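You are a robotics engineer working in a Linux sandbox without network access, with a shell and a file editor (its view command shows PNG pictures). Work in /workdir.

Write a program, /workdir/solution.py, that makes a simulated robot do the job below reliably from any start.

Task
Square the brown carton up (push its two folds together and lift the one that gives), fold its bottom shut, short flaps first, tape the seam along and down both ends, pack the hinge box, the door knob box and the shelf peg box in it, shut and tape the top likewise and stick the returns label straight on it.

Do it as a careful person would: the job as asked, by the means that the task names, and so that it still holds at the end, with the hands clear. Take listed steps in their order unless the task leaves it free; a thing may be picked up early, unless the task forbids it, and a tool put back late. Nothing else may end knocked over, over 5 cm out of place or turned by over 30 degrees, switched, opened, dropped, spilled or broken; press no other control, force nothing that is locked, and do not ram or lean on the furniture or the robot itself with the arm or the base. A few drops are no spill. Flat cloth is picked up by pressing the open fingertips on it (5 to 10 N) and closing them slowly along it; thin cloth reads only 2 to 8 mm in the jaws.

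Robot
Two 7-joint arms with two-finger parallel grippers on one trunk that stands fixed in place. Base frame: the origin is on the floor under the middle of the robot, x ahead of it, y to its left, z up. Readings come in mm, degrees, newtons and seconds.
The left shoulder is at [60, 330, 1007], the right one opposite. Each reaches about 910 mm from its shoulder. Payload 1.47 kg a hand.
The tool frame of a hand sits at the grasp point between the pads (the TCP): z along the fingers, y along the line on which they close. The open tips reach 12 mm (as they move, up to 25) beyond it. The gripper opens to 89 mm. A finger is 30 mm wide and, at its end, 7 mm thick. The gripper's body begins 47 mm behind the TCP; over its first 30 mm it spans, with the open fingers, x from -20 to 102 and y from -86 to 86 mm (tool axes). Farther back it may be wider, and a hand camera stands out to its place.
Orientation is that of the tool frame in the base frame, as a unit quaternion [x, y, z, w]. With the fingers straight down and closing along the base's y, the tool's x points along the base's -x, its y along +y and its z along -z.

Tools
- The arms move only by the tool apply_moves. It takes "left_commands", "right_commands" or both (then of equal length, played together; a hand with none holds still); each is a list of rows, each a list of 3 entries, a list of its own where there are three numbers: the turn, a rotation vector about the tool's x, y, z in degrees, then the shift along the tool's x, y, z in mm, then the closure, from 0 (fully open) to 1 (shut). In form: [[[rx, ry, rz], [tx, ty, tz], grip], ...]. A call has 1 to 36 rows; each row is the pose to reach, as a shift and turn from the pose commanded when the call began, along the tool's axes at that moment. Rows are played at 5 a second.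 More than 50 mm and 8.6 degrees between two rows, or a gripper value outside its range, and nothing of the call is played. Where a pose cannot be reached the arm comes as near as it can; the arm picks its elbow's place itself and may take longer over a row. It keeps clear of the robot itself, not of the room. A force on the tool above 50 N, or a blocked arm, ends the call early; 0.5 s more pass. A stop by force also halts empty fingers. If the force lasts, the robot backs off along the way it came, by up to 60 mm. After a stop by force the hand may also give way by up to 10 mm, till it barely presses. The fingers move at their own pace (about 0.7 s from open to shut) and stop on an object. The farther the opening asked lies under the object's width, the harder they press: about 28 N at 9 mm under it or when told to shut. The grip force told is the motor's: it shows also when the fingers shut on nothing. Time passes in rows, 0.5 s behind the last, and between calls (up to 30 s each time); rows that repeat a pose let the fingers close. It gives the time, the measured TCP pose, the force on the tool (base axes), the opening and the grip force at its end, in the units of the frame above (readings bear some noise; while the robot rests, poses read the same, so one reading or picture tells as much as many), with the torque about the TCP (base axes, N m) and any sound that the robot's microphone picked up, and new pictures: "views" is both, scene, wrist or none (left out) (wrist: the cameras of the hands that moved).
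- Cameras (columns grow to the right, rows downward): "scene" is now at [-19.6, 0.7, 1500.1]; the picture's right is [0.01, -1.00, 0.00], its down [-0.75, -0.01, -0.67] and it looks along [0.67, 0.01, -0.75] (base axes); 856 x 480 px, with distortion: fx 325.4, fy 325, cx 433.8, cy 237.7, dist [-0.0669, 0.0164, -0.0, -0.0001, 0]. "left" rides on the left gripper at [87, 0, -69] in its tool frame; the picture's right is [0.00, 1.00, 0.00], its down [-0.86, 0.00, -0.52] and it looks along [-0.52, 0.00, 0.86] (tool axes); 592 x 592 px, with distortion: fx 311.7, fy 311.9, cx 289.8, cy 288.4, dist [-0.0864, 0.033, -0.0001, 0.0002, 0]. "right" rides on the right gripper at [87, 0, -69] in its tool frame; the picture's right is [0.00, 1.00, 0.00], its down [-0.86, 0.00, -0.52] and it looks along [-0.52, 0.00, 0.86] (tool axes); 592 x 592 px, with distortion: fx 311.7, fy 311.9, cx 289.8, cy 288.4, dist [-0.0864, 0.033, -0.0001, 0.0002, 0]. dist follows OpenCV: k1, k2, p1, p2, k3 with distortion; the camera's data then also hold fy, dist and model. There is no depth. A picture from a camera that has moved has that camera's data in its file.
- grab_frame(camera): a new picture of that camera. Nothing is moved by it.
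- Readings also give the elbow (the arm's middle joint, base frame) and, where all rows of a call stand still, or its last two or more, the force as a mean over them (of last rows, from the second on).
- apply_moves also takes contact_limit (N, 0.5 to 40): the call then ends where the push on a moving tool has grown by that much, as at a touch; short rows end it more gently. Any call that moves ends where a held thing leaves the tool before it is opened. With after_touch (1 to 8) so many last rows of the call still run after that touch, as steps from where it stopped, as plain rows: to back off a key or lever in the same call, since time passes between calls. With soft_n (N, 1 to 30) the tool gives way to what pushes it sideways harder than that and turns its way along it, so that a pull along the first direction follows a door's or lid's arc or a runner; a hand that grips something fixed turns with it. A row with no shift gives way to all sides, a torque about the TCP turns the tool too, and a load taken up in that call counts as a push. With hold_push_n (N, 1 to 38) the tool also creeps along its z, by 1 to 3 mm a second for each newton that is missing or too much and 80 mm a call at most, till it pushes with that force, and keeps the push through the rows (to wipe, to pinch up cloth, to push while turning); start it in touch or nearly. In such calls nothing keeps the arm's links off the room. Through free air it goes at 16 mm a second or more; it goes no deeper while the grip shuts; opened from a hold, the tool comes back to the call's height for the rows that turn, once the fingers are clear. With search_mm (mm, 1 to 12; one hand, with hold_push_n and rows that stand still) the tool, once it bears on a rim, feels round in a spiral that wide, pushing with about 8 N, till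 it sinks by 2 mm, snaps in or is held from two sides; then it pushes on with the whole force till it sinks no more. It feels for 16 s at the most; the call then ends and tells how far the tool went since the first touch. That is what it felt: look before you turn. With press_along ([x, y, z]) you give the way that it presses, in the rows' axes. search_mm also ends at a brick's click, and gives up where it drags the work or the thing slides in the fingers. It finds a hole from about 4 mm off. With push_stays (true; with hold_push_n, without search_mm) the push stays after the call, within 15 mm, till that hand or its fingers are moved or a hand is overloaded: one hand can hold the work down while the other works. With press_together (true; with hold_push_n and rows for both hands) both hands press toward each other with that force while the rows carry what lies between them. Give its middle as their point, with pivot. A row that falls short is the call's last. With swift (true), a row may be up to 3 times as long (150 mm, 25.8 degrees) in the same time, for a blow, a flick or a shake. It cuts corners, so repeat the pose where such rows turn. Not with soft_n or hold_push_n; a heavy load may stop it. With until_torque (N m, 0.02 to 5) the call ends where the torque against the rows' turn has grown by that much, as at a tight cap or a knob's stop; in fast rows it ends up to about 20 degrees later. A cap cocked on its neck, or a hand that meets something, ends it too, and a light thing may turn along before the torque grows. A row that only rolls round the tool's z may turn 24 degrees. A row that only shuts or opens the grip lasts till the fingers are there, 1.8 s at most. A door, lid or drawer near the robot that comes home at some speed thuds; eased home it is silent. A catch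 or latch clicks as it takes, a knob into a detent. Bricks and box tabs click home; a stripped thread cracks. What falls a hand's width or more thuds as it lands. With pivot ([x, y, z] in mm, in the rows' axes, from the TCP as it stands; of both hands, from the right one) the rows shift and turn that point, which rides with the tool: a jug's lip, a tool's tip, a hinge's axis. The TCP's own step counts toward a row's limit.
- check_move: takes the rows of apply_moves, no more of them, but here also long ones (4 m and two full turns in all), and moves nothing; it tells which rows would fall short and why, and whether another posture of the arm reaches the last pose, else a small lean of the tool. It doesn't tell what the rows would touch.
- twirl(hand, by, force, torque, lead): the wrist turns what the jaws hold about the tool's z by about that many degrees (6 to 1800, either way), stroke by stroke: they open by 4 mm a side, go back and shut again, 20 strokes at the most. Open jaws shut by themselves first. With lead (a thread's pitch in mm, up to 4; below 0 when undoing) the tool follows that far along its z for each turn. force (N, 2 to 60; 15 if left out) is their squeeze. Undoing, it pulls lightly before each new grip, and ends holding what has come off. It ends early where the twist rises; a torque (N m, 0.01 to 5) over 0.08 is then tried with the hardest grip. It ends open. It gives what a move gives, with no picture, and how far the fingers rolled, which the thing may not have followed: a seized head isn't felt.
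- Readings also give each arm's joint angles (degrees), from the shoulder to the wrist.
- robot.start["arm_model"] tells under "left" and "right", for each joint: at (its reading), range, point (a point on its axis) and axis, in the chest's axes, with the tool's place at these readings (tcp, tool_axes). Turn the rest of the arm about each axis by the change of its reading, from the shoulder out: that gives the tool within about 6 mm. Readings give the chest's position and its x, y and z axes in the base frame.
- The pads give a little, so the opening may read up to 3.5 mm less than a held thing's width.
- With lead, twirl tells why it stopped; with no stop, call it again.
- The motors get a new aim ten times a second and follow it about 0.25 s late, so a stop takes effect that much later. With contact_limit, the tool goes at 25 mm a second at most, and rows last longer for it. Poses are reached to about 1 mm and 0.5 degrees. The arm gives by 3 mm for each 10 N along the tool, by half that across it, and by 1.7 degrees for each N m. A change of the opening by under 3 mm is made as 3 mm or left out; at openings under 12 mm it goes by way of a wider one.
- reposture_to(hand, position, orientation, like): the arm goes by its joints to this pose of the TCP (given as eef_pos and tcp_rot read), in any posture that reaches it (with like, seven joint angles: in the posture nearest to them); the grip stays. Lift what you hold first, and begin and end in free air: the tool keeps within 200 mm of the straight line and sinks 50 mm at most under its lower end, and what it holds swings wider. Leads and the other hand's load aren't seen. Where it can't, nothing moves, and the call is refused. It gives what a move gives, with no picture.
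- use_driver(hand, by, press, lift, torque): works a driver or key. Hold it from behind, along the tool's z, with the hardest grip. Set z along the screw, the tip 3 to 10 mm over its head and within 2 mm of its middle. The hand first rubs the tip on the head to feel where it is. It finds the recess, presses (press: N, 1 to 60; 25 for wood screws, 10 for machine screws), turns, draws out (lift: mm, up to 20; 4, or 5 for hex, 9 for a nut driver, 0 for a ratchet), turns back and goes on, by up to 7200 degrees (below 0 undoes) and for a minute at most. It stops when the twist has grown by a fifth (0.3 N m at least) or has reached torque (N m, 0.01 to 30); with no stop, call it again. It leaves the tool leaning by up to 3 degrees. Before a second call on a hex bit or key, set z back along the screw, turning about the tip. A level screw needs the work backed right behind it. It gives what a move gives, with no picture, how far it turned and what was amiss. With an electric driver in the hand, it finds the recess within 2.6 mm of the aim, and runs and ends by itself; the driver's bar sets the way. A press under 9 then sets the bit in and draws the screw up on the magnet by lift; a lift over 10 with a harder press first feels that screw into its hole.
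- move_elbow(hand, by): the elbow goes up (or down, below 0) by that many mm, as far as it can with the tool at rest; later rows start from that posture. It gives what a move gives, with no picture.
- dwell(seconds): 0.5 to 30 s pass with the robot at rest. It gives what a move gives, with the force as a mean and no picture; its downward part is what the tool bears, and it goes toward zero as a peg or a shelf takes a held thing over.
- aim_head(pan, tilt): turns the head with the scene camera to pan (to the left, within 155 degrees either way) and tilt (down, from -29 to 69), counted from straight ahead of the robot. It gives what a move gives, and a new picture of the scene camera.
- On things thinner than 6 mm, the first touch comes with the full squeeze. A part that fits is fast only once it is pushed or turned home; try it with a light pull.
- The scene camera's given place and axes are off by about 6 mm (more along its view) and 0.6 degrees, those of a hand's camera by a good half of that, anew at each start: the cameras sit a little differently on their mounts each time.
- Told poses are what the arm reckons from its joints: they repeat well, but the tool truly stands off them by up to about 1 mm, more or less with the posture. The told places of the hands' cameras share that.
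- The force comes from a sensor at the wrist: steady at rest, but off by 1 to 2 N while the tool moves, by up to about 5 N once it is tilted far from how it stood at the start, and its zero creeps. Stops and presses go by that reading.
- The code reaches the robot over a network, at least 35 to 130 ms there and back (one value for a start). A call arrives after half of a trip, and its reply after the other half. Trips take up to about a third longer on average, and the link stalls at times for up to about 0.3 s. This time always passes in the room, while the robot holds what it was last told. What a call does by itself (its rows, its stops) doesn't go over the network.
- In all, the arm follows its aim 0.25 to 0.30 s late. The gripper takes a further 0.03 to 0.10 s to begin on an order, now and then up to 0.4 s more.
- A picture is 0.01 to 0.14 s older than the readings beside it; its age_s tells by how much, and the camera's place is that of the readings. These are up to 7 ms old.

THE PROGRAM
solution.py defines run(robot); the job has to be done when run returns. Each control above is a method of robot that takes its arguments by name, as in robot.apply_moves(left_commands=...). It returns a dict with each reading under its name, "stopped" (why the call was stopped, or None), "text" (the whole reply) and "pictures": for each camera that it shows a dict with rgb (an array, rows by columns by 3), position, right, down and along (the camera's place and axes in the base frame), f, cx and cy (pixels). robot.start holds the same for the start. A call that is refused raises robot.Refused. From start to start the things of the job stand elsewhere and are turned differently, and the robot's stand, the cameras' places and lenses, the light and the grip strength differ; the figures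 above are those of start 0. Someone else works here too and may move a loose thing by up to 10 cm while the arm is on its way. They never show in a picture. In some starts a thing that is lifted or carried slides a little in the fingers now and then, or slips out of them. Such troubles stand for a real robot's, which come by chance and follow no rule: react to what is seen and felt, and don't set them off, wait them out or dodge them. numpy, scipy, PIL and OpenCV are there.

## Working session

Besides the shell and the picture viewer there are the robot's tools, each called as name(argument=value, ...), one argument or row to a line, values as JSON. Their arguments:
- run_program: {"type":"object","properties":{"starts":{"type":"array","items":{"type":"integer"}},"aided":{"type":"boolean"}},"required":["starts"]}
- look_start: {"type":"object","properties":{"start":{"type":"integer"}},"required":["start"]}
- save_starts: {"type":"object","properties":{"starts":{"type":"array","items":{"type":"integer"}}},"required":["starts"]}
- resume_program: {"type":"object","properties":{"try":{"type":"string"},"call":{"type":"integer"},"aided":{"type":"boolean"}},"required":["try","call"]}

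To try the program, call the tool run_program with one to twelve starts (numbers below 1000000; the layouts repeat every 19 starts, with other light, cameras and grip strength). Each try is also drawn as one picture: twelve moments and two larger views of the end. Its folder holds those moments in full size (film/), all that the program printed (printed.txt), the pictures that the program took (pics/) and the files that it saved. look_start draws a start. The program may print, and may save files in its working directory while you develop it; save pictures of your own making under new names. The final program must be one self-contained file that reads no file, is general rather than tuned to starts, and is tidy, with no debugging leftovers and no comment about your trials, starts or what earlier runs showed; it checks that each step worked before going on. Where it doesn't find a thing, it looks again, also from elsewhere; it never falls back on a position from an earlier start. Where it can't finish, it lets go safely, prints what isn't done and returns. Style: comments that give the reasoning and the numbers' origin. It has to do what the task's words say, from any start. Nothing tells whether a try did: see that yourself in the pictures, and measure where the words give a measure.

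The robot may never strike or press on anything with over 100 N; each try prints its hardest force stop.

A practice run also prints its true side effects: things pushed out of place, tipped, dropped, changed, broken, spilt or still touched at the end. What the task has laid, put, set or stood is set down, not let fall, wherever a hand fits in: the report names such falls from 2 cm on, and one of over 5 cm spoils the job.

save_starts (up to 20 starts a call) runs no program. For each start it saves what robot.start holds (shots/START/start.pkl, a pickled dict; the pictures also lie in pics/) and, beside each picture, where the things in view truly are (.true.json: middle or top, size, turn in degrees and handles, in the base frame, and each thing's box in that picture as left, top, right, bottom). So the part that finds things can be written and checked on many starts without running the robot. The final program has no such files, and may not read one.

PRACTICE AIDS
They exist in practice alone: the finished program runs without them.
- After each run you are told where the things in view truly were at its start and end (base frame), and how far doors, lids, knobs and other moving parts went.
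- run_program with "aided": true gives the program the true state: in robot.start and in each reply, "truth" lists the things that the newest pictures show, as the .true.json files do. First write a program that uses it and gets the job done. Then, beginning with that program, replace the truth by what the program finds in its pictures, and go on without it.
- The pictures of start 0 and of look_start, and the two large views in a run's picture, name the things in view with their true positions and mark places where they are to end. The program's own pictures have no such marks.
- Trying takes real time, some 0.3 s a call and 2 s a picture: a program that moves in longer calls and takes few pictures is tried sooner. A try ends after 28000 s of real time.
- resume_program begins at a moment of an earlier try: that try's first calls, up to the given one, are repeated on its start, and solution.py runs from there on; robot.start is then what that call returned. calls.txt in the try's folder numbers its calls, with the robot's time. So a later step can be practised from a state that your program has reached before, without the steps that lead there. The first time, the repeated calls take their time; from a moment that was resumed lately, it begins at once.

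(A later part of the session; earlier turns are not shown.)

run_program(
  starts=[65,48,71,72,51,60,47,49,54,58,59,62],
  aided=true,
)

```text
start 65: the program ran to its end; ended at 1074 s after 580 calls; force stops 0; side effects: none; picture: runs/083_start65/film.png
truly, at the start (base frame, mm): brown carton middle [691.0, -185.0, 722.0], turned -97.0 degrees; hinge box middle [585.0, 174.0, 738.0], turned -157.0 degrees; brown carton inside top [646.0, -180.0, 798.0], turned -97.0 degrees; door knob box middle [518.0, -54.0, 739.0], turned 45.0 degrees; shelf peg box middle [530.0, 48.0, 735.0], turned -145.0 degrees; returns label middle [713.0, 9.0, 795.0], turned -69.0 degrees; brown carton back bottom flap middle [585.0, -324.0, 731.0], turned to 0.0 degrees (shut 90.0, open 0.0); brown carton right bottom flap middle [585.0, -359.0, 724.0], turned to -0.0 degrees (shut 90.0, open 0.0); brown carton front bottom flap middle [602.0, -175.0, 722.0], turned to 0.0 degrees (shut 90.0, open 0.0); brown carton left bottom flap middle [610.0, -140.0, 728.0], turned to 0.0 degrees (shut 90.0, open 0.0); label feeder middle [737.0, 18.0, 757.0], turned -69.0 degrees; brown carton back wall middle [674.0, -334.0, 731.0], turned to 178.0 degrees (shut 90.0, open 0.0); brown carton left wall middle [695.0, -150.0, 728.0], turned to 2.0 degrees (shut 90.0, open 0.0)
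truly, at the end (base frame, mm): brown carton middle [473.0, -350.0, 772.0], turned 142.0 degrees; returns label middle [497.0, -314.0, 825.0], turned -128.0 degrees; brown carton front top flap middle [496.0, -320.0, 823.0], turned to 90.3 degrees (shut 90.0, open 0.0); brown carton left top flap middle [575.0, -334.0, 819.0], turned to 90.3 degrees (shut 90.0, open 0.0); brown carton right top flap middle [460.0, -241.0, 819.0], turned to 90.0 degrees (shut 90.0, open 0.0); brown carton back top flap middle [539.0, -255.0, 823.0], turned to 90.3 degrees (shut 90.0, open 0.0); brown carton left wall middle [606.0, -356.0, 772.0], turned to 87.5 degrees (shut 90.0, open 0.0); brown carton right wall middle [429.0, -219.0, 772.0], turned to 87.5 degrees (shut 90.0, open 0.0); brown carton back wall middle [562.0, -225.0, 772.0], turned to 92.5 degrees (shut 90.0, open 0.0)
truly, parts that move: brown carton back bottom flap turns from 90 (shut) to 0 (open) degrees: 0 at the start, -7.1 to 90.4 on the way, 90 at the end; brown carton right bottom flap turns from 90 (shut) to 0 (open) degrees: -0 at the start, -0 to 171.7 on the way, 89.8 at the end; brown carton front bottom flap turns from 90 (shut) to 0 (open) degrees: 0 at the start, -0.4 to 90.4 on the way, 90.1 at the end; brown carton left bottom flap turns from 90 (shut) to 0 (open) degrees: 0 at the start, -0.3 to 162.6 on the way, 89.7 at the end; brown carton back wall turns from 90 (shut) to 0 (open) degrees: 178 at the start, 45 to 178 on the way, 92.5 at the end; brown carton left wall turns from 90 (shut) to 0 (open) degrees: 2 at the start, 2 to 135 on the way, 87.5 at the end; brown carton back top flap turns from 90 (shut) to 0 (open) degrees: 0 at the start, -46.3 to 90.3 on the way, 90.3 at the end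; brown carton left top flap turns from 90 (shut) to 0 (open) degrees: 0 at the start, -1.6 to 167.7 on the way, 90.3 at the end

start 48: the program ran to its end; ended at 1093 s after 584 calls; force stops 0; side effects: none; picture: runs/083_start48/film.png
truly, at the start (base frame, mm): brown carton middle [645.0, -277.0, 722.0], turned -66.0 degrees; hinge box middle [531.0, -59.0, 738.0], turned 81.0 degrees; brown carton inside top [604.0, -295.0, 798.0], turned -66.0 degrees; door knob box middle [700.0, -18.0, 739.0], turned 169.0 degrees; shelf peg box middle [538.0, 71.0, 735.0], turned 124.0 degrees; returns label middle [787.0, -72.0, 795.0], turned -91.0 degrees; brown carton left bottom flap middle [553.0, -280.0, 728.0], turned to 0.0 degrees (shut 90.0, open 0.0); brown carton front bottom flap middle [564.0, -314.0, 722.0], turned to 0.0 degrees (shut 90.0, open 0.0); brown carton left wall middle [631.0, -245.0, 728.0], turned to 2.0 degrees (shut 90.0, open 0.0); brown carton back bottom flap middle [625.0, -450.0, 731.0], turned to 0.0 degrees (shut 90.0, open 0.0); brown carton left top flap middle [708.0, -210.0, 728.0], turned to 0.0 degrees (shut 90.0, open 0.0); brown carton front top flap middle [726.0, -241.0, 722.0], turned to 0.0 degrees (shut 90.0, open 0.0); brown carton back wall middle [706.0, -414.0, 731.0], turned to 178.0 degrees (shut 90.0, open 0.0)
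truly, at the end (base frame, mm): brown carton middle [452.0, -311.0, 772.0], turned 137.0 degrees; returns label middle [481.0, -277.0, 825.0], turned -133.0 degrees; brown carton front top flap middle [478.0, -283.0, 823.0], turned to 90.2 degrees (shut 90.0, open 0.0); brown carton left top flap middle [556.0, -305.0, 819.0], turned to 90.0 degrees (shut 90.0, open 0.0); brown carton back top flap middle [528.0, -224.0, 823.0], turned to 90.3 degrees (shut 90.0, open 0.0); brown carton right top flap middle [450.0, -202.0, 819.0], turned to 90.0 degrees (shut 90.0, open 0.0); brown carton left wall middle [585.0, -330.0, 772.0], turned to 88.2 degrees (shut 90.0, open 0.0); brown carton right wall middle [422.0, -177.0, 772.0], turned to 88.2 degrees (shut 90.0, open 0.0); brown carton back wall middle [554.0, -196.0, 772.0], turned to 91.8 degrees (shut 90.0, open 0.0)
truly, parts that move: brown carton left bottom flap turns from 90 (shut) to 0 (open) degrees: 0 at the start, -0.2 to 165.4 on the way, 89.7 at the end; brown carton front bottom flap turns from 90 (shut) to 0 (open) degrees: 0 at the start, -0.4 to 90.3 on the way, 90.1 at the end; brown carton left wall turns from 90 (shut) to 0 (open) degrees: 2 at the start, 2 to 135 on the way, 88.2 at the end; brown carton back bottom flap turns from 90 (shut) to 0 (open) degrees: 0 at the start, -7.5 to 90.3 on the way, 90 at the end; brown carton left top flap turns from 90 (shut) to 0 (open) degrees: 0 at the start, -1.5 to 167.9 on the way, 90 at the end; brown carton front top flap turns from 90 (shut) to 0 (open) degrees: 0 at the start, -44.8 to 90.3 on the way, 90.2 at the end; brown carton back wall turns from 90 (shut) to 0 (open) degrees: 178 at the start, 45 to 178 on the way, 91.8 at the end; brown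 carton back top flap turns from 90 (shut) to 0 (open) degrees: 0 at the start, -51.8 to 90.3 on the way, 90.3 at the end

start 71: the program ran to its end; ended at 978 s after 526 calls; force stops 0; side effects: none; picture: runs/083_start71/film.png
truly, at the start (base frame, mm): hinge box middle [509.0, 104.0, 738.0], turned -111.0 degrees; brown carton inside top [519.0, -189.0, 798.0], turned -92.0 degrees; door knob box middle [624.0, 134.0, 739.0], turned 128.0 degrees; shelf peg box middle [622.0, 238.0, 735.0], turned -105.0 degrees; returns label middle [786.0, 0.0, 795.0], turned -58.0 degrees; brown carton back wall middle [557.0, -341.0, 731.0], turned to 178.0 degrees (shut 90.0, open 0.0); brown carton back bottom flap middle [468.0, -337.0, 731.0], turned to 0.0 degrees (shut 90.0, open 0.0); brown carton back top flap middle [646.0, -345.0, 731.0], turned to 0.0 degrees (shut 90.0, open 0.0); brown carton front bottom flap middle [474.0, -187.0, 722.0], turned to 0.0 degrees (shut 90.0, open 0.0); brown carton left wall middle [565.0, -156.0, 728.0], turned to 2.0 degrees (shut 90.0, open 0.0); brown carton front top flap middle [652.0, -195.0, 722.0], turned to 0.0 degrees (shut 90.0, open 0.0); brown carton left bottom flap middle [480.0, -152.0, 728.0], turned to 0.0 degrees (shut 90.0, open 0.0); brown carton left top flap middle [649.0, -160.0, 728.0], turned to 0.0 degrees (shut 90.0, open 0.0); scaled cartridge middle [648.0, 810.0, 757.0], turned -90.0 degrees; red tape gun middle [662.0, -556.0, 749.0], turned 10.0 degrees; new cartridge middle [648.0, 900.0, 757.0], turned -90.0 degrees
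truly, at the end (base frame, mm): brown carton middle [475.0, -328.0, 772.0], turned 140.0 degrees; returns label middle [500.0, -293.0, 825.0], turned -130.0 degrees; brown carton front top flap middle [500.0, -299.0, 823.0], turned to 90.3 degrees (shut 90.0, open 0.0); brown carton left top flap middle [578.0, -316.0, 819.0], turned to 90.3 degrees (shut 90.0, open 0.0); brown carton right top flap middle [467.0, -219.0, 819.0], turned to 90.0 degrees (shut 90.0, open 0.0); brown carton back top flap middle [545.0, -236.0, 823.0], turned to 90.3 degrees (shut 90.0, open 0.0); brown carton left wall middle [608.0, -339.0, 772.0], turned to 87.5 degrees (shut 90.0, open 0.0); brown carton right wall middle [437.0, -195.0, 772.0], turned to 87.5 degrees (shut 90.0, open 0.0); brown carton back wall middle [570.0, -207.0, 772.0], turned to 92.5 degrees (shut 90.0, open 0.0)
truly, parts that move: brown carton back wall turns from 90 (shut) to 0 (open) degrees: 178 at the start, 45 to 178 on the way, 92.5 at the end; brown carton back bottom flap turns from 90 (shut) to 0 (open) degrees: 0 at the start, -7.1 to 90.3 on the way, 90 at the end; brown carton back top flap turns from 90 (shut) to 0 (open) degrees: 0 at the start, -45.8 to 90.4 on the way, 90.3 at the end; brown carton front bottom flap turns from 90 (shut) to 0 (open) degrees: 0 at the start, -0.6 to 90.3 on the way, 90.1 at the end; brown carton left wall turns from 90 (shut) to 0 (open) degrees: 2 at the start, 2 to 135 on the way, 87.5 at the end; brown carton front top flap turns from 90 (shut) to 0 (open) degrees: 0 at the start, -45.1 to 90.3 on the way, 90.3 at the end; brown carton left bottom flap turns from 90 (shut) to 0 (open) degrees: 0 at the start, 0 to 165.1 on the way, 89.7 at the end; brown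 carton left top flap turns from 90 (shut) to 0 (open) degrees: 0 at the start, -1.3 to 167.9 on the way, 90.3 at the end

start 72: the program ran to its end; ended at 1066 s after 561 calls; force stops 0; side effects: none; picture: runs/083_start72/film.png
truly, at the start (base frame, mm): brown carton middle [625.0, -217.0, 722.0], turned -87.0 degrees; hinge box middle [535.0, 29.0, 738.0], turned -89.0 degrees; brown carton inside top [581.0, -219.0, 798.0], turned -87.0 degrees; door knob box middle [569.0, 175.0, 739.0], turned -37.0 degrees; shelf peg box middle [736.0, 162.0, 735.0], turned -1.0 degrees; returns label middle [660.0, 10.0, 795.0], turned -76.0 degrees; label feeder middle [686.0, 16.0, 757.0], turned -76.0 degrees; brown carton left bottom flap middle [539.0, -186.0, 728.0], turned to 0.0 degrees (shut 90.0, open 0.0); brown carton front bottom flap middle [536.0, -221.0, 722.0], turned to 0.0 degrees (shut 90.0, open 0.0); brown carton left wall middle [623.0, -182.0, 728.0], turned to 2.0 degrees (shut 90.0, open 0.0); brown carton back bottom flap middle [544.0, -371.0, 731.0], turned to 0.0 degrees (shut 90.0, open 0.0); brown carton left top flap middle [708.0, -178.0, 728.0], turned to 0.0 degrees (shut 90.0, open 0.0); brown carton back wall middle [632.0, -367.0, 731.0], turned to 178.0 degrees (shut 90.0, open 0.0)
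truly, at the end (base frame, mm): brown carton middle [453.0, -354.0, 772.0], turned 139.0 degrees; returns label middle [477.0, -320.0, 825.0], turned -131.0 degrees; brown carton front top flap middle [478.0, -325.0, 823.0], turned to 90.2 degrees (shut 90.0, open 0.0); brown carton left top flap middle [555.0, -343.0, 819.0], turned to 90.8 degrees (shut 90.0, open 0.0); brown carton back top flap middle [523.0, -263.0, 823.0], turned to 90.3 degrees (shut 90.0, open 0.0); brown carton right top flap middle [445.0, -245.0, 819.0], turned to 90.0 degrees (shut 90.0, open 0.0); brown carton left wall middle [585.0, -367.0, 772.0], turned to 87.5 degrees (shut 90.0, open 0.0); brown carton right wall middle [415.0, -221.0, 772.0], turned to 87.5 degrees (shut 90.0, open 0.0); brown carton back wall middle [548.0, -234.0, 772.0], turned to 92.5 degrees (shut 90.0, open 0.0)
truly, parts that move: brown carton left bottom flap turns from 90 (shut) to 0 (open) degrees: 0 at the start, -0.2 to 164.6 on the way, 89.7 at the end; brown carton front bottom flap turns from 90 (shut) to 0 (open) degrees: 0 at the start, 0 to 90.3 on the way, 90.1 at the end; brown carton left wall turns from 90 (shut) to 0 (open) degrees: 2 at the start, 2 to 135 on the way, 87.5 at the end; brown carton back bottom flap turns from 90 (shut) to 0 (open) degrees: 0 at the start, -7.3 to 90.3 on the way, 90 at the end; brown carton left top flap turns from 90 (shut) to 0 (open) degrees: 0 at the start, -1.3 to 168.3 on the way, 90.8 at the end; brown carton back wall turns from 90 (shut) to 0 (open) degrees: 178 at the start, 45 to 178 on the way, 92.5 at the end; brown carton back top flap turns from 90 (shut) to 0 (open) degrees: 0 at the start, -47.9 to 90.4 on the way, 90.3 at the end; brown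 carton front top flap turns from 90 (shut) to 0 (open) degrees: 0 at the start, -44.9 to 90.3 on the way, 90.2 at the end

start 51: the program ran to its end; ended at 1013 s after 534 calls; force stops 0; side effects: none; picture: runs/083_start51/film.png
truly, at the start (base frame, mm): brown carton middle [534.0, -228.0, 722.0], turned -65.0 degrees; hinge box middle [549.0, -6.0, 738.0], turned -105.0 degrees; brown carton inside top [494.0, -247.0, 798.0], turned -65.0 degrees; door knob box middle [715.0, 141.0, 739.0], turned 173.0 degrees; shelf peg box middle [451.0, 109.0, 735.0], turned 72.0 degrees; returns label middle [723.0, 14.0, 795.0], turned -90.0 degrees; brown carton left bottom flap middle [442.0, -232.0, 728.0], turned to 0.0 degrees (shut 90.0, open 0.0); brown carton front bottom flap middle [453.0, -266.0, 722.0], turned to 0.0 degrees (shut 90.0, open 0.0); brown carton left wall middle [519.0, -196.0, 728.0], turned to 2.0 degrees (shut 90.0, open 0.0); brown carton back bottom flap middle [517.0, -401.0, 731.0], turned to 0.0 degrees (shut 90.0, open 0.0); brown carton left top flap middle [596.0, -160.0, 728.0], turned to 0.0 degrees (shut 90.0, open 0.0); brown carton back wall middle [597.0, -364.0, 731.0], turned to 178.0 degrees (shut 90.0, open 0.0); brown carton front top flap middle [614.0, -190.0, 722.0], turned to 0.0 degrees (shut 90.0, open 0.0); brown carton back top flap middle [678.0, -326.0, 731.0], turned to 0.0 degrees (shut 90.0, open 0.0); label feeder middle [749.0, 14.0, 757.0], turned -90.0 degrees
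truly, at the end (base frame, mm): brown carton middle [490.0, -314.0, 772.0], turned 140.0 degrees; returns label middle [516.0, -279.0, 825.0], turned -130.0 degrees; brown carton front top flap middle [514.0, -285.0, 823.0], turned to 90.3 degrees (shut 90.0, open 0.0); brown carton left top flap middle [592.0, -301.0, 819.0], turned to 90.0 degrees (shut 90.0, open 0.0); brown carton right top flap middle [481.0, -205.0, 819.0], turned to 90.0 degrees (shut 90.0, open 0.0); brown carton back top flap middle [559.0, -221.0, 823.0], turned to 90.3 degrees (shut 90.0, open 0.0); brown carton left wall middle [623.0, -324.0, 772.0], turned to 87.5 degrees (shut 90.0, open 0.0); brown carton right wall middle [451.0, -181.0, 772.0], turned to 87.5 degrees (shut 90.0, open 0.0); brown carton back wall middle [584.0, -192.0, 772.0], turned to 92.5 degrees (shut 90.0, open 0.0)
truly, parts that move: brown carton left bottom flap turns from 90 (shut) to 0 (open) degrees: 0 at the start, -0.1 to 163.9 on the way, 89.7 at the end; brown carton front bottom flap turns from 90 (shut) to 0 (open) degrees: 0 at the start, -0.1 to 90.3 on the way, 90.1 at the end; brown carton left wall turns from 90 (shut) to 0 (open) degrees: 2 at the start, 2 to 135 on the way, 87.5 at the end; brown carton back bottom flap turns from 90 (shut) to 0 (open) degrees: 0 at the start, -7 to 90.3 on the way, 90 at the end; brown carton left top flap turns from 90 (shut) to 0 (open) degrees: 0 at the start, -1.4 to 168.2 on the way, 90 at the end; brown carton back wall turns from 90 (shut) to 0 (open) degrees: 178 at the start, 45 to 178 on the way, 92.5 at the end; brown carton front top flap turns from 90 (shut) to 0 (open) degrees: 0 at the start, -45.5 to 90.3 on the way, 90.3 at the end; brown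 carton back top flap turns from 90 (shut) to 0 (open) degrees: 0 at the start, -47.6 to 90.3 on the way, 90.3 at the end

start 60: the program ran to its end; ended at 1057 s after 561 calls; force stops 0; side effects: none; picture: runs/083_start60/film.png
truly, at the start (base frame, mm): brown carton middle [660.0, -213.0, 722.0], turned -90.0 degrees; hinge box middle [632.0, 4.0, 738.0], turned -158.0 degrees; brown carton inside top [615.0, -213.0, 798.0], turned -90.0 degrees; door knob box middle [641.0, 107.0, 739.0], turned -49.0 degrees; shelf peg box middle [813.0, 167.0, 735.0], turned 23.0 degrees; returns label middle [840.0, 49.0, 795.0], turned -86.0 degrees; brown carton front bottom flap middle [571.0, -214.0, 722.0], turned to 0.0 degrees (shut 90.0, open 0.0); brown carton left bottom flap middle [575.0, -179.0, 728.0], turned to 0.0 degrees (shut 90.0, open 0.0); brown carton back bottom flap middle [572.0, -364.0, 731.0], turned to 0.0 degrees (shut 90.0, open 0.0); brown carton left wall middle [660.0, -178.0, 728.0], turned to 2.0 degrees (shut 90.0, open 0.0); brown carton back wall middle [661.0, -363.0, 731.0], turned to 178.0 degrees (shut 90.0, open 0.0)
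truly, at the end (base frame, mm): brown carton middle [574.0, -248.0, 772.0], turned 142.0 degrees; returns label middle [596.0, -212.0, 825.0], turned -128.0 degrees; brown carton front top flap middle [597.0, -218.0, 823.0], turned to 90.3 degrees (shut 90.0, open 0.0); brown carton left top flap middle [676.0, -232.0, 819.0], turned to 90.2 degrees (shut 90.0, open 0.0); brown carton right top flap middle [562.0, -139.0, 819.0], turned to 90.0 degrees (shut 90.0, open 0.0); brown carton back top flap middle [640.0, -153.0, 823.0], turned to 90.3 degrees (shut 90.0, open 0.0)
truly, parts that move: brown carton front bottom flap turns from 90 (shut) to 0 (open) degrees: 0 at the start, -1 to 90.4 on the way, 90.1 at the end; brown carton left bottom flap turns from 90 (shut) to 0 (open) degrees: 0 at the start, -0.5 to 162.9 on the way, 89.7 at the end; brown carton back bottom flap turns from 90 (shut) to 0 (open) degrees: 0 at the start, -7 to 90.4 on the way, 90 at the end; brown carton left wall turns from 90 (shut) to 0 (open) degrees: 2 at the start, 2 to 135 on the way, 87.5 at the end; brown carton back wall turns from 90 (shut) to 0 (open) degrees: 178 at the start, 45 to 178 on the way, 92.5 at the end; brown carton back top flap turns from 90 (shut) to 0 (open) degrees: 0 at the start, -48.1 to 90.3 on the way, 90.3 at the end; brown carton front top flap turns from 90 (shut) to 0 (open) degrees: 0 at the start, -45.2 to 90.3 on the way, 90.3 at the end; brown carton left top flap turns from 90 (shut) to 0 (open) degrees: 0 at the start, -1.3 to 168.2 on the way, 90.2 at the end

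start 47: the program ran to its end; ended at 962 s after 499 calls; force stops 0; side effects: none; picture: runs/083_start47/film.png
truly, at the start (base frame, mm): brown carton middle [661.0, -178.0, 722.0], turned -89.0 degrees; hinge box middle [748.0, 225.0, 738.0], turned 97.0 degrees; brown carton inside top [617.0, -179.0, 798.0], turned -89.0 degrees; door knob box middle [597.0, 112.0, 739.0], turned 162.0 degrees; shelf peg box middle [572.0, 270.0, 735.0], turned -103.0 degrees; returns label middle [792.0, 65.0, 795.0], turned -80.0 degrees; brown carton front bottom flap middle [572.0, -179.0, 722.0], turned to 0.0 degrees (shut 90.0, open 0.0); brown carton left bottom flap middle [576.0, -144.0, 728.0], turned to 0.0 degrees (shut 90.0, open 0.0); brown carton back bottom flap middle [574.0, -329.0, 731.0], turned to 0.0 degrees (shut 90.0, open 0.0); brown carton left wall middle [661.0, -143.0, 728.0], turned to 2.0 degrees (shut 90.0, open 0.0); brown carton back wall middle [663.0, -328.0, 731.0], turned to 178.0 degrees (shut 90.0, open 0.0); brown carton left top flap middle [746.0, -142.0, 728.0], turned to 0.0 degrees (shut 90.0, open 0.0); brown carton front top flap middle [750.0, -177.0, 722.0], turned to 0.0 degrees (shut 90.0, open 0.0); brown carton back top flap middle [751.0, -327.0, 731.0], turned to 0.0 degrees (shut 90.0, open 0.0)
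truly, at the end (base frame, mm): brown carton middle [538.0, -260.0, 772.0], turned 142.0 degrees; returns label middle [563.0, -229.0, 825.0], turned -128.0 degrees; brown carton front top flap middle [561.0, -230.0, 823.0], turned to 90.3 degrees (shut 90.0, open 0.0); brown carton left top flap middle [640.0, -244.0, 819.0], turned to 90.1 degrees (shut 90.0, open 0.0); brown carton right top flap middle [525.0, -152.0, 819.0], turned to 90.2 degrees (shut 90.0, open 0.0); brown carton back top flap middle [604.0, -166.0, 823.0], turned to 90.3 degrees (shut 90.0, open 0.0); brown carton left wall middle [671.0, -266.0, 772.0], turned to 87.6 degrees (shut 90.0, open 0.0)
truly, parts that move: brown carton front bottom flap turns from 90 (shut) to 0 (open) degrees: 0 at the start, -0.6 to 90.3 on the way, 90.1 at the end; brown carton left bottom flap turns from 90 (shut) to 0 (open) degrees: 0 at the start, -0.3 to 168.5 on the way, 89.7 at the end; brown carton back bottom flap turns from 90 (shut) to 0 (open) degrees: 0 at the start, -7.2 to 90.3 on the way, 90 at the end; brown carton left wall turns from 90 (shut) to 0 (open) degrees: 2 at the start, 2 to 135 on the way, 87.6 at the end; brown carton back wall turns from 90 (shut) to 0 (open) degrees: 178 at the start, 45 to 178 on the way, 92.4 at the end; brown carton left top flap turns from 90 (shut) to 0 (open) degrees: 0 at the start, -1.2 to 167.7 on the way, 90.1 at the end; brown carton front top flap turns from 90 (shut) to 0 (open) degrees: 0 at the start, -44.8 to 90.3 on the way, 90.3 at the end; brown carton back top flap turns from 90 (shut) to 0 (open) degrees: 0 at the start, -51.1 to 90.4 on the way, 90.3 at the end

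start 49: the program ran to its end; ended at 1192 s after 655 calls; force stops 0; side effects: none; picture: runs/083_start49/film.png
truly, at the start (base frame, mm): brown carton middle [557.0, -220.0, 722.0], turned -84.0 degrees; hinge box middle [489.0, 16.0, 738.0], turned 78.0 degrees; brown carton inside top [513.0, -225.0, 798.0], turned -84.0 degrees; door knob box middle [589.0, -8.0, 739.0], turned 6.0 degrees; shelf peg box middle [745.0, -73.0, 735.0], turned 0.0 degrees; returns label middle [709.0, 54.0, 795.0], turned -88.0 degrees; brown carton back wall middle [574.0, -369.0, 731.0], turned to 178.0 degrees (shut 90.0, open 0.0); brown carton back bottom flap middle [486.0, -379.0, 731.0], turned to 0.0 degrees (shut 90.0, open 0.0); brown carton back top flap middle [663.0, -359.0, 731.0], turned to 0.0 degrees (shut 90.0, open 0.0); brown carton front bottom flap middle [469.0, -230.0, 722.0], turned to 0.0 degrees (shut 90.0, open 0.0); brown carton left bottom flap middle [469.0, -194.0, 728.0], turned to 0.0 degrees (shut 90.0, open 0.0); brown carton left wall middle [553.0, -185.0, 728.0], turned to 2.0 degrees (shut 90.0, open 0.0); brown carton front top flap middle [646.0, -210.0, 722.0], turned to 0.0 degrees (shut 90.0, open 0.0); red tape gun middle [612.0, -606.0, 749.0], turned 10.0 degrees; brown carton left top flap middle [638.0, -175.0, 728.0], turned to 0.0 degrees (shut 90.0, open 0.0); label feeder middle [735.0, 54.0, 757.0], turned -88.0 degrees
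truly, at the end (base frame, mm): brown carton middle [524.0, -271.0, 772.0], turned 140.0 degrees; returns label middle [551.0, -237.0, 825.0], turned -130.0 degrees; brown carton front top flap middle [548.0, -242.0, 823.0], turned to 90.3 degrees (shut 90.0, open 0.0); brown carton left top flap middle [627.0, -259.0, 819.0], turned to 90.6 degrees (shut 90.0, open 0.0); brown carton right top flap middle [516.0, -162.0, 819.0], turned to 90.0 degrees (shut 90.0, open 0.0); brown carton back top flap middle [594.0, -179.0, 823.0], turned to 90.3 degrees (shut 90.0, open 0.0); brown carton left wall middle [657.0, -282.0, 772.0], turned to 87.8 degrees (shut 90.0, open 0.0)
truly, parts that move: brown carton back wall turns from 90 (shut) to 0 (open) degrees: 178 at the start, 45 to 178 on the way, 92.2 at the end; brown carton back bottom flap turns from 90 (shut) to 0 (open) degrees: 0 at the start, -7.4 to 90.3 on the way, 90 at the end; brown carton back top flap turns from 90 (shut) to 0 (open) degrees: 0 at the start, -57.6 to 90.3 on the way, 90.3 at the end; brown carton front bottom flap turns from 90 (shut) to 0 (open) degrees: 0 at the start, -0.7 to 90.3 on the way, 90.1 at the end; brown carton left bottom flap turns from 90 (shut) to 0 (open) degrees: 0 at the start, -0.3 to 165.2 on the way, 89.7 at the end; brown carton left wall turns from 90 (shut) to 0 (open) degrees: 2 at the start, 2 to 135 on the way, 87.8 at the end; brown carton front top flap turns from 90 (shut) to 0 (open) degrees: 0 at the start, -45.8 to 90.3 on the way, 90.3 at the end; brown carton left top flap turns from 90 (shut) to 0 (open) degrees: 0 at the start, -1.3 to 167.9 on the way, 90.6 at the end

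start 54: the program ran to its end; ended at 1020 s after 556 calls; force stops 0; side effects: none; picture: runs/083_start54/film.png
truly, at the start (base frame, mm): brown carton middle [631.0, -253.0, 722.0], turned -83.0 degrees; hinge box middle [578.0, -36.0, 738.0], turned -45.0 degrees; brown carton inside top [587.0, -259.0, 798.0], turned -83.0 degrees; door knob box middle [679.0, 89.0, 739.0], turned -159.0 degrees; shelf peg box middle [590.0, 195.0, 735.0], turned -64.0 degrees; returns label middle [830.0, 46.0, 795.0], turned -68.0 degrees; brown carton back bottom flap middle [562.0, -413.0, 731.0], turned to 0.0 degrees (shut 90.0, open 0.0); brown carton front bottom flap middle [543.0, -264.0, 722.0], turned to 0.0 degrees (shut 90.0, open 0.0); brown carton left bottom flap middle [542.0, -229.0, 728.0], turned to 0.0 degrees (shut 90.0, open 0.0); brown carton back wall middle [650.0, -402.0, 731.0], turned to 178.0 degrees (shut 90.0, open 0.0); brown carton left wall middle [627.0, -218.0, 728.0], turned to 2.0 degrees (shut 90.0, open 0.0); brown carton back top flap middle [738.0, -390.0, 731.0], turned to 0.0 degrees (shut 90.0, open 0.0); brown carton front top flap middle [719.0, -242.0, 722.0], turned to 0.0 degrees (shut 90.0, open 0.0); brown carton left top flap middle [711.0, -207.0, 728.0], turned to 0.0 degrees (shut 90.0, open 0.0); red tape gun middle [712.0, -606.0, 749.0], turned 10.0 degrees
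truly, at the end (base frame, mm): brown carton middle [526.0, -272.0, 772.0], turned 141.0 degrees; returns label middle [547.0, -237.0, 825.0], turned -130.0 degrees; brown carton front top flap middle [550.0, -242.0, 823.0], turned to 90.3 degrees (shut 90.0, open 0.0); brown carton left top flap middle [628.0, -258.0, 819.0], turned to 90.3 degrees (shut 90.0, open 0.0); brown carton right top flap middle [516.0, -162.0, 819.0], turned to 90.0 degrees (shut 90.0, open 0.0); brown carton back top flap middle [594.0, -179.0, 823.0], turned to 90.3 degrees (shut 90.0, open 0.0); brown carton left wall middle [658.0, -281.0, 772.0], turned to 87.5 degrees (shut 90.0, open 0.0)
truly, parts that move: brown carton back bottom flap turns from 90 (shut) to 0 (open) degrees: 0 at the start, -7.3 to 90.3 on the way, 90 at the end; brown carton front bottom flap turns from 90 (shut) to 0 (open) degrees: 0 at the start, 0 to 90.3 on the way, 90.1 at the end; brown carton left bottom flap turns from 90 (shut) to 0 (open) degrees: 0 at the start, -0.1 to 163.2 on the way, 89.7 at the end; brown carton back wall turns from 90 (shut) to 0 (open) degrees: 178 at the start, 45 to 178 on the way, 92.5 at the end; brown carton left wall turns from 90 (shut) to 0 (open) degrees: 2 at the start, 2 to 135 on the way, 87.5 at the end; brown carton back top flap turns from 90 (shut) to 0 (open) degrees: 0 at the start, -54.1 to 90.4 on the way, 90.3 at the end; brown carton front top flap turns from 90 (shut) to 0 (open) degrees: 0 at the start, -44.8 to 90.3 on the way, 90.3 at the end; brown carton left top flap turns from 90 (shut) to 0 (open) degrees: 0 at the start, -1.4 to 168.4 on the way, 90.3 at the end

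start 58: the program ran to its end; ended at 1066 s after 562 calls; force stops 0; side effects: none; picture: runs/083_start58/film.png
truly, at the start (base frame, mm): brown carton middle [684.0, -223.0, 722.0], turned -96.0 degrees; hinge box middle [562.0, 168.0, 738.0], turned -79.0 degrees; brown carton inside top [640.0, -219.0, 798.0], turned -96.0 degrees; door knob box middle [530.0, -119.0, 739.0], turned 173.0 degrees; shelf peg box middle [670.0, 206.0, 735.0], turned 4.0 degrees; returns label middle [699.0, 101.0, 795.0], turned -105.0 degrees; label feeder middle [724.0, 94.0, 757.0], turned -105.0 degrees; brown carton left bottom flap middle [603.0, -180.0, 728.0], turned to 0.0 degrees (shut 90.0, open 0.0); brown carton front bottom flap middle [596.0, -215.0, 722.0], turned to 0.0 degrees (shut 90.0, open 0.0); brown carton back bottom flap middle [581.0, -364.0, 731.0], turned to 0.0 degrees (shut 90.0, open 0.0); brown carton left wall middle [688.0, -189.0, 728.0], turned to 2.0 degrees (shut 90.0, open 0.0)
truly, at the end (base frame, mm): brown carton middle [560.0, -229.0, 772.0], turned 141.0 degrees; returns label middle [585.0, -193.0, 825.0], turned -129.0 degrees; brown carton front top flap middle [584.0, -199.0, 823.0], turned to 90.2 degrees (shut 90.0, open 0.0); brown carton right top flap middle [549.0, -121.0, 819.0], turned to 90.0 degrees (shut 90.0, open 0.0); brown carton left top flap middle [663.0, -214.0, 819.0], turned to 90.3 degrees (shut 90.0, open 0.0); brown carton right wall middle [518.0, -98.0, 772.0], turned to 88.0 degrees (shut 90.0, open 0.0)
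truly, parts that move: brown carton left bottom flap turns from 90 (shut) to 0 (open) degrees: 0 at the start, -0.1 to 166.2 on the way, 89.7 at the end; brown carton front bottom flap turns from 90 (shut) to 0 (open) degrees: 0 at the start, -0.1 to 90.3 on the way, 90.1 at the end; brown carton back bottom flap turns from 90 (shut) to 0 (open) degrees: 0 at the start, -7.3 to 90.3 on the way, 90 at the end; brown carton left wall turns from 90 (shut) to 0 (open) degrees: 2 at the start, 2 to 135 on the way, 88 at the end; brown carton back wall turns from 90 (shut) to 0 (open) degrees: 178 at the start, 45 to 178 on the way, 92 at the end; brown carton back top flap turns from 90 (shut) to 0 (open) degrees: 0 at the start, -52.3 to 90.3 on the way, 90.3 at the end; brown carton front top flap turns from 90 (shut) to 0 (open) degrees: 0 at the start, -44.8 to 90.3 on the way, 90.2 at the end; brown carton left top flap turns from 90 (shut) to 0 (open) degrees: 0 at the start, -1.6 to 168.1 on the way, 90.3 at the end

start 59: the program ran to its end; ended at 1087 s after 576 calls; force stops 0; side effects: none; picture: runs/083_start59/film.png
truly, at the start (base frame, mm): brown carton middle [592.0, -164.0, 722.0], turned -93.0 degrees; hinge box middle [629.0, 196.0, 738.0], turned 149.0 degrees; brown carton inside top [548.0, -162.0, 798.0], turned -93.0 degrees; door knob box middle [586.0, 69.0, 739.0], turned 155.0 degrees; shelf peg box middle [535.0, 311.0, 735.0], turned -97.0 degrees; returns label middle [761.0, 106.0, 795.0], turned -86.0 degrees; brown carton back wall middle [584.0, -314.0, 731.0], turned to 178.0 degrees (shut 90.0, open 0.0); brown carton back top flap middle [673.0, -319.0, 731.0], turned to 0.0 degrees (shut 90.0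, open 0.0); brown carton back bottom flap middle [495.0, -309.0, 731.0], turned to 0.0 degrees (shut 90.0, open 0.0); brown carton left wall middle [594.0, -129.0, 728.0], turned to 2.0 degrees (shut 90.0, open 0.0); brown carton front top flap middle [681.0, -169.0, 722.0], turned to 0.0 degrees (shut 90.0, open 0.0); brown carton front bottom flap middle [504.0, -160.0, 722.0], turned to 0.0 degrees (shut 90.0, open 0.0); brown carton left top flap middle [679.0, -134.0, 728.0], turned to 0.0 degrees (shut 90.0, open 0.0); brown carton left bottom flap middle [509.0, -125.0, 728.0], turned to 0.0 degrees (shut 90.0, open 0.0); red tape gun middle [662.0, -506.0, 749.0], turned 10.0 degrees; carton leaflet middle [997.0, -240.0, 853.0], turned -84.0 degrees
truly, at the end (base frame, mm): brown carton middle [562.0, -229.0, 772.0], turned 141.0 degrees; returns label middle [585.0, -193.0, 825.0], turned -130.0 degrees; brown carton front top flap middle [586.0, -199.0, 823.0], turned to 90.3 degrees (shut 90.0, open 0.0); brown carton right top flap middle [552.0, -120.0, 819.0], turned to 90.3 degrees (shut 90.0, open 0.0); brown carton left top flap middle [664.0, -215.0, 819.0], turned to 90.8 degrees (shut 90.0, open 0.0); brown carton right wall middle [522.0, -96.0, 772.0], turned to 87.6 degrees (shut 90.0, open 0.0)
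truly, parts that move: brown carton back wall turns from 90 (shut) to 0 (open) degrees: 178 at the start, 45 to 178 on the way, 92.4 at the end; brown carton back top flap turns from 90 (shut) to 0 (open) degrees: 0 at the start, -45.3 to 90.3 on the way, 90.3 at the end; brown carton back bottom flap turns from 90 (shut) to 0 (open) degrees: 0 at the start, -10.8 to 90.3 on the way, 90 at the end; brown carton left wall turns from 90 (shut) to 0 (open) degrees: 2 at the start, 2 to 135 on the way, 87.6 at the end; brown carton front top flap turns from 90 (shut) to 0 (open) degrees: 0 at the start, -45.2 to 90.4 on the way, 90.3 at the end; brown carton front bottom flap turns from 90 (shut) to 0 (open) degrees: 0 at the start, -0.3 to 90.4 on the way, 90.1 at the end; brown carton left top flap turns from 90 (shut) to 0 (open) degrees: 0 at the start, -1 to 168 on the way, 90.8 at the end; brown carton left bottom flap turns from 90 (shut) to 0 (open) degrees: 0 at the start, 0 to 164.7 on the way, 89.7 at the end

start 62: the program ran to its end; ended at 1039 s after 533 calls; force stops 0; side effects: none; picture: runs/083_start62/film.png
truly, at the start (base frame, mm): brown carton middle [662.0, -134.0, 722.0], turned -88.0 degrees; hinge box middle [612.0, 40.0, 738.0], turned -179.0 degrees; brown carton inside top [617.0, -135.0, 798.0], turned -88.0 degrees; door knob box middle [649.0, 202.0, 739.0], turned -9.0 degrees; shelf peg box middle [717.0, 99.0, 735.0], turned -84.0 degrees; returns label middle [827.0, 38.0, 795.0], turned -114.0 degrees; brown carton front bottom flap middle [573.0, -137.0, 722.0], turned to 0.0 degrees (shut 90.0, open 0.0); brown carton left bottom flap middle [576.0, -102.0, 728.0], turned to 0.0 degrees (shut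 90.0, open 0.0); brown carton back bottom flap middle [579.0, -287.0, 731.0], turned to 0.0 degrees (shut 90.0, open 0.0); brown carton left wall middle [660.0, -98.0, 728.0], turned to 2.0 degrees (shut 90.0, open 0.0); brown carton back wall middle [668.0, -283.0, 731.0], turned to 178.0 degrees (shut 90.0, open 0.0); brown carton left top flap middle [745.0, -95.0, 728.0], turned to 0.0 degrees (shut 90.0, open 0.0); brown carton front top flap middle [751.0, -130.0, 722.0], turned to 0.0 degrees (shut 90.0, open 0.0); brown carton back top flap middle [757.0, -280.0, 731.0], turned to 0.0 degrees (shut 90.0, open 0.0)
truly, at the end (base frame, mm): brown carton middle [557.0, -228.0, 772.0], turned 140.0 degrees; returns label middle [580.0, -194.0, 825.0], turned -130.0 degrees; brown carton front top flap middle [581.0, -199.0, 823.0], turned to 90.3 degrees (shut 90.0, open 0.0); brown carton right top flap middle [549.0, -119.0, 819.0], turned to 90.0 degrees (shut 90.0, open 0.0); brown carton left top flap middle [659.0, -217.0, 819.0], turned to 90.3 degrees (shut 90.0, open 0.0); brown carton right wall middle [519.0, -95.0, 772.0], turned to 87.5 degrees (shut 90.0, open 0.0)
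truly, parts that move: brown carton front bottom flap turns from 90 (shut) to 0 (open) degrees: 0 at the start, -1.5 to 90.3 on the way, 90.1 at the end; brown carton left bottom flap turns from 90 (shut) to 0 (open) degrees: 0 at the start, -0.7 to 163.6 on the way, 89.7 at the end; brown carton back bottom flap turns from 90 (shut) to 0 (open) degrees: 0 at the start, -7.1 to 90.4 on the way, 90 at the end; brown carton left wall turns from 90 (shut) to 0 (open) degrees: 2 at the start, 2 to 135 on the way, 87.5 at the end; brown carton back wall turns from 90 (shut) to 0 (open) degrees: 178 at the start, 45 to 178 on the way, 92.5 at the end; brown carton left top flap turns from 90 (shut) to 0 (open) degrees: 0 at the start, -1.5 to 167.7 on the way, 90.3 at the end; brown carton front top flap turns from 90 (shut) to 0 (open) degrees: 0 at the start, -45.2 to 90.3 on the way, 90.3 at the end; brown carton back top flap turns from 90 (shut) to 0 (open) degrees: 0 at the start, -47.7 to 90.3 on the way, 90.3 at the end
```

```bash
cd /workdir; dev/L 12 "hops|found|sites|end wall" 230
```

```text
== runs/083_start47
[1] #15 [2] #15 [3] #45 [4] #62 [5] #75 [6] #88 [7] #112 grip #148 [34.9 -4.5] pitch 48.1 twist 0.2
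[8] #203 see #217 m=0.69 [601 -120 0 92 85 85 86 88] d=52/33 err [-1.5 0.5 -0.1] th=92 [1, ?, 0, 1] z=772 tilt=90
[9] #217 [10] #239 again #248 blue m=0.67 [745.3 226.1 -83.2] moved 11
[11] #268 [12] #293 packed -32/z745/t6 22/z745/t6 -5/z778/t3
 grip #390 [34.7 -4.3] pitch 48.1 twist 0.3
[16] #443 [17] #453 [18] #474 The carton is packed, taped and labelled.
== runs/083_start48
[1] #15 [2] #72 drag #77 card [677. -345. -66.]->[629. -310. -70.]
[3] #114 [4] #133 [5] #146 [6] #164 [7] #187 see #204 m=0.65 [587 -166 -33 88 96 88 91 89] d=8/6 err [1.3 2.3 0.7] th=88 [90, 90, 90, 88] z=846 tilt=90
[8] #276 see #294 m=0.62 [553 -130 0 92 95 88 87 87] d=48/33 err [-0.9 2.5 -0. ] th=92 [0, -1, 0, 0] z=772 tilt=90
[9] #294 [10] #316 [11] #345 [12] #370 packed -32/z745/t6 24/z745/t7 -3/z778/t3
[13] #395 [14] #412 [15] #437 grip #473 [37.3 -1.1] pitch 47.8 twist 0.3
[16] #528 [17] #538 [18] #559 The carton is packed, taped and labelled.
== runs/083_start49
[1] #23 [2] #80 drag #85 card [565. -294. -84.]->[566. -295. -94.]
[3] #133 [4] #152 [5] #165 [6] #183 [7] #210 [8] #304 see #318 m=0.72 [588 -130 0 92 95 85 87 90] d=39/30 err [1.2 0.9 -0.2] th=92 [0, ?, 0, 1] z=772 tilt=90
[9] #318 [10] #340 [11] #365 STOP #380 stopped in row 6 (left hand): the held thing left the tool; the 
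 #380 heard: thud
 trouble #380 [569. 10. 963.] [451. -419. 1130.] Trouble in packing the door knob box: the left hand lost what it carried
 stock #400 [523 -640 11]0.76 [565 50 -25]0.40 [698 164 -148]0.80
[11] #400 drag #405 green [565. 48. -26.]->[565. 96. -26.]
 again #427 green m=0.85 [564.9 89.3 -26.9] moved 7
[12] #447 packed -29/z744/t6 25/z745/t7 -4/z778/t3
[13] #472 [14] #486 [15] #506 [16] #593 [17] #603 [18] #630 The carton is packed, taped and labelled.
== runs/083_start51
[1] #15 [2] #34 [3] #63 [4] #82 [5] #95 [6] #111 [7] #139 [8] #233 see #247 m=0.76 [565 -153 0 93 96 85 87 92] d=47/31 err [1. 2.8 -0.2] th=93 [0, -1, 0, 1] z=772 tilt=90
[9] #247 [10] #269 [11] #298 [12] #323 packed -28/z744/t6 24/z745/t7 -3/z778/t3
[16] #478 [17] #488 [18] #509 The carton is packed, taped and labelled.
== runs/083_start54
[1] #23 [2] #42 [3] #72 [4] #91 [5] #104 [6] #122 [7] #153 [8] #244 see #258 m=0.66 [598 -118 -1 90 86 86 88 89] d=47/28 err [-4.8 2.6 -0.7] th=93 [0, ?, 0, 1] z=772 tilt=90
[9] #258 [10] #280 [11] #305 drag #310 green [679. 88. -160.]->[679. 112. -160.]
 again #327 green m=0.72 [679.6 102.2 -161.4] moved 10
[12] #347 packed -31/z744/t6 22/z745/t6 -7/z778/t2
[16] #500 [17] #510 [18] #531 The carton is packed, taped and labelled.
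== runs/083_start58
[1] #19 again #25 green m=0.50 [509.2 -188.3 -8. ] moved 72
[2] #45 drag #50 card [677. -297. -96.]->[641. -250. -100.]
[3] #97 [4] #116 [5] #129 [6] #143 [7] #166 [8] #261 see #275 m=0.79 [590 -128 0 91 95 86 89 90] d=42/30 err [1.5 3.1 -0. ] th=92 [0, ?, 0, 0] z=772 tilt=90
[9] #275 [10] #297 [11] #326 [12] #351 drag #356 red [671. 205. -176.]->[647. 253. -176.]
 packed -30/z744/t6 23/z745/t6 -4/z778/t3
[13] #394 [14] #406 [15] #427 grip #459 [36.1 -3.8] pitch 48.2 twist 0.4
[16] #514 [17] #514 [18] #541 The carton is packed, taped and labelled.
== runs/083_start59
[1] #19 [2] #38 [3] #68 [4] #85 [5] #100 [6] #116 [7] #141 [8] #230 see #244 m=0.67 [587 -127 0 93 95 84 87 93] d=42/32 err [-1.8 4. 0.2] th=92 [1, ?, 0, 1] z=772 tilt=90
[9] #244 [10] #266 [11] #291 STOP #304 stopped in row 5 (left hand): the held thing left the tool; the 
 trouble #304 [510. 147. 793.] [450. -420. 1130.] Trouble in packing the door knob box: the left hand lost what it carried
 stock #323 [571 -537 11]0.87 [515 144 -85]0.68 [534 312 -95]0.83
[11] #323 [12] #348 STOP #361 stopped in row 5 (left hand): the held thing left the tool; the 
 trouble #361 [524. 324. 786.] [450. -420. 1130.] Trouble in packing the shelf peg box: the left hand lost what it carried
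 stock #380 [571 -537 11]0.87 [527 317 -96]0.77
[12] #380 packed -27/z744/t5 26/z746/t7 -2/z778/t3
[16] #534 [17] #534 [18] #555 The carton is packed, taped and labelled.
== runs/083_start60
[1] #15 [2] #53 [3] #82 [4] #105 [5] #118 [6] #136 [7] #163 see #190 m=0.59 [647 -170 -31 86 96 94 92 87] d=7/6 err [-1.4 0.9 0.3] th=88 [90, 93, 90, 88] z=846 tilt=90
[8] #261 see #275 m=0.78 [625 -80 1 90 85 85 89 88] d=90/30 err [0.5 3.1 0.8] th=92 [0, ?, 0, 0] z=772 tilt=90
[9] #275 [10] #297 [11] #330 [12] #355 packed -29/z744/t6 23/z745/t6 -5/z778/t2
 see #432 m=0.53 [631 -168 -38 93 96 79 99 91] d=1/0 err [-0.4 0.8 0.3] th=92 [90, 90, 90, 88] z=772 tilt=90
[16] #503 [17] #513 [18] #540 The carton is packed, taped and labelled.
== runs/083_start62
[1] #15 [2] #34 [3] #66 [4] #83 [5] #96 [6] #108 [7] #132 STOP #208 stopped in row 31 (right hand): the held thing left the tool; th
 trouble #208 [450. 149. 1129.] [654. -636. 811.] Trouble in shutting and taping the bottom: the right hand lost what it carried
 stock #231 [644 -653 16]0.87 [732 264 -178]0.46 [650 201 -10]0.73 [716 98 -85]0.87
[7] #231 [8] #256 see #270 m=0.69 [600 -117 0 91 85 85 88 89] d=56/32 err [0.2 3.3 0.2] th=93 [0, ?, 0, 1] z=772 tilt=90
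[9] #270 [10] #292 [11] #317 [12] #342 packed -28/z744/t6 26/z745/t7 -3/z778/t3
[13] #367 [14] #380 [15] #400 [16] #487 [17] #487 [18] #510 The carton is packed, taped and labelled.
== runs/083_start65
[1] #15 [2] #53 drag #58 card [681. -259. -97.]->[669. -283. -76.]
[3] #96 [4] #115 [5] #128 [6] #146 [7] #174 [8] #268 see #282 m=0.62 [553 -165 1 93 95 86 87 90] d=60/35 err [0.1 2.3 0.9] th=93 [0, -1, 0, 1] z=772 tilt=90
[9] #282 [10] #304 [11] #333 again #341 green m=0.60 [809.5 133. -138.6] moved 97
[12] #365 packed -29/z744/t6 25/z745/t7 -2/z778/t3
[13] #391 [14] #403 [15] #428 [16] #520 [17] #530 [18] #555 The carton is packed, taped and labelled.
== runs/083_start71
[1] #15 [2] #15 [3] #51 [4] #70 [5] #83 [6] #101 [7] #128 [8] #224 see #238 m=0.71 [577 -142 0 92 85 84 87 90] d=39/31 err [1.5 2.5 0.1] th=93 [0, ?, 0, 1] z=772 tilt=90
[9] #238 [10] #260 [11] #289 [12] #314 packed -31/z745/t6 27/z746/t7 -1/z778/t4
[13] #339 [14] #351 [15] #380 [16] #470 [17] #480 [18] #505 The carton is packed, taped and labelled.
== runs/083_start72
[1] #19 drag #22 blue [533. 30. -89.]->[509. 6. -89.]
[2] #56 drag #61 card [628. -292. -87.]->[592. -280. -82.]
[3] #99 [4] #118 [5] #131 [6] #148 [7] #175 see #197 m=0.51 [608 -172 -31 87 95 96 95 89] d=6/6 err [-0.7 0.1 0.2] th=88 [90, 90, 90, 89] z=846 tilt=90
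[8] #265 see #279 m=0.65 [550 -178 -1 92 95 83 86 87] d=59/30 err [-2.3 2.6 -1. ] th=93 [0, -1, 0, 1] z=772 tilt=90
[9] #279 [10] #301 [11] #330 [12] #355 packed -32/z745/t6 25/z745/t7 -4/z778/t3
[13] #380 [14] #392 [15] #413 see #431 m=0.55 [605 -168 -40 92 87 97 89 90] d=1/-1 err [-1.1 0.1 0.4] th=92 [90, 91, 90, 87] z=772 tilt=90
[16] #503 [17] #513 [18] #536 The carton is packed, taped and labelled.
```

```bash
cd /workdir; cat src/0*.py > solution.py; awk 'length>110{print FILENAME": "FNR": "length}' src/0*.py; python3 - <<'E'
import ast,re,collections
s=open('/workdir/solution.py').read(); t=ast.parse(s)
names=collections.Counter(re.findall(r'[A-Za-z_]\w*',s))
defs=set()
for n in ast.walk(t):
    if isinstance(n,(ast.FunctionDef,ast.ClassDef)): defs.add(n.name)
    if isinstance(n,ast.Name) and isinstance(n.ctx,ast.Store): defs.add(n.id)
    if isinstance(n,ast.arg): defs.add(n.arg)
print('used once:',[d for d in defs if names[d]==1])
for f in ast.walk(t):
    if isinstance(f,ast.FunctionDef):
        st={n.id for n in ast.walk(f) if isinstance(n,ast.Name) and isinstance(n.ctx,ast.Store)}|{a.arg for a in f.args.args}
        ld={n.id for n in ast.walk(f) if isinstance(n,ast.Name) and isinstance(n.ctx,ast.Load)}
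        u=st-ld-{'_','self'}
        if u: print(f.name,u)
E
ls runs/083_start72/film | head -20
```

```text
src/07_job.py: 614: 112
used once: ['run']
00_0s.png
01_40s.png
02_92s.png
03_172s.png
04_257s.png
05_365s.png
06_495s.png
07_593s.png
08_691s.png
09_850s.png
10_983s.png
11_1066s.png
```

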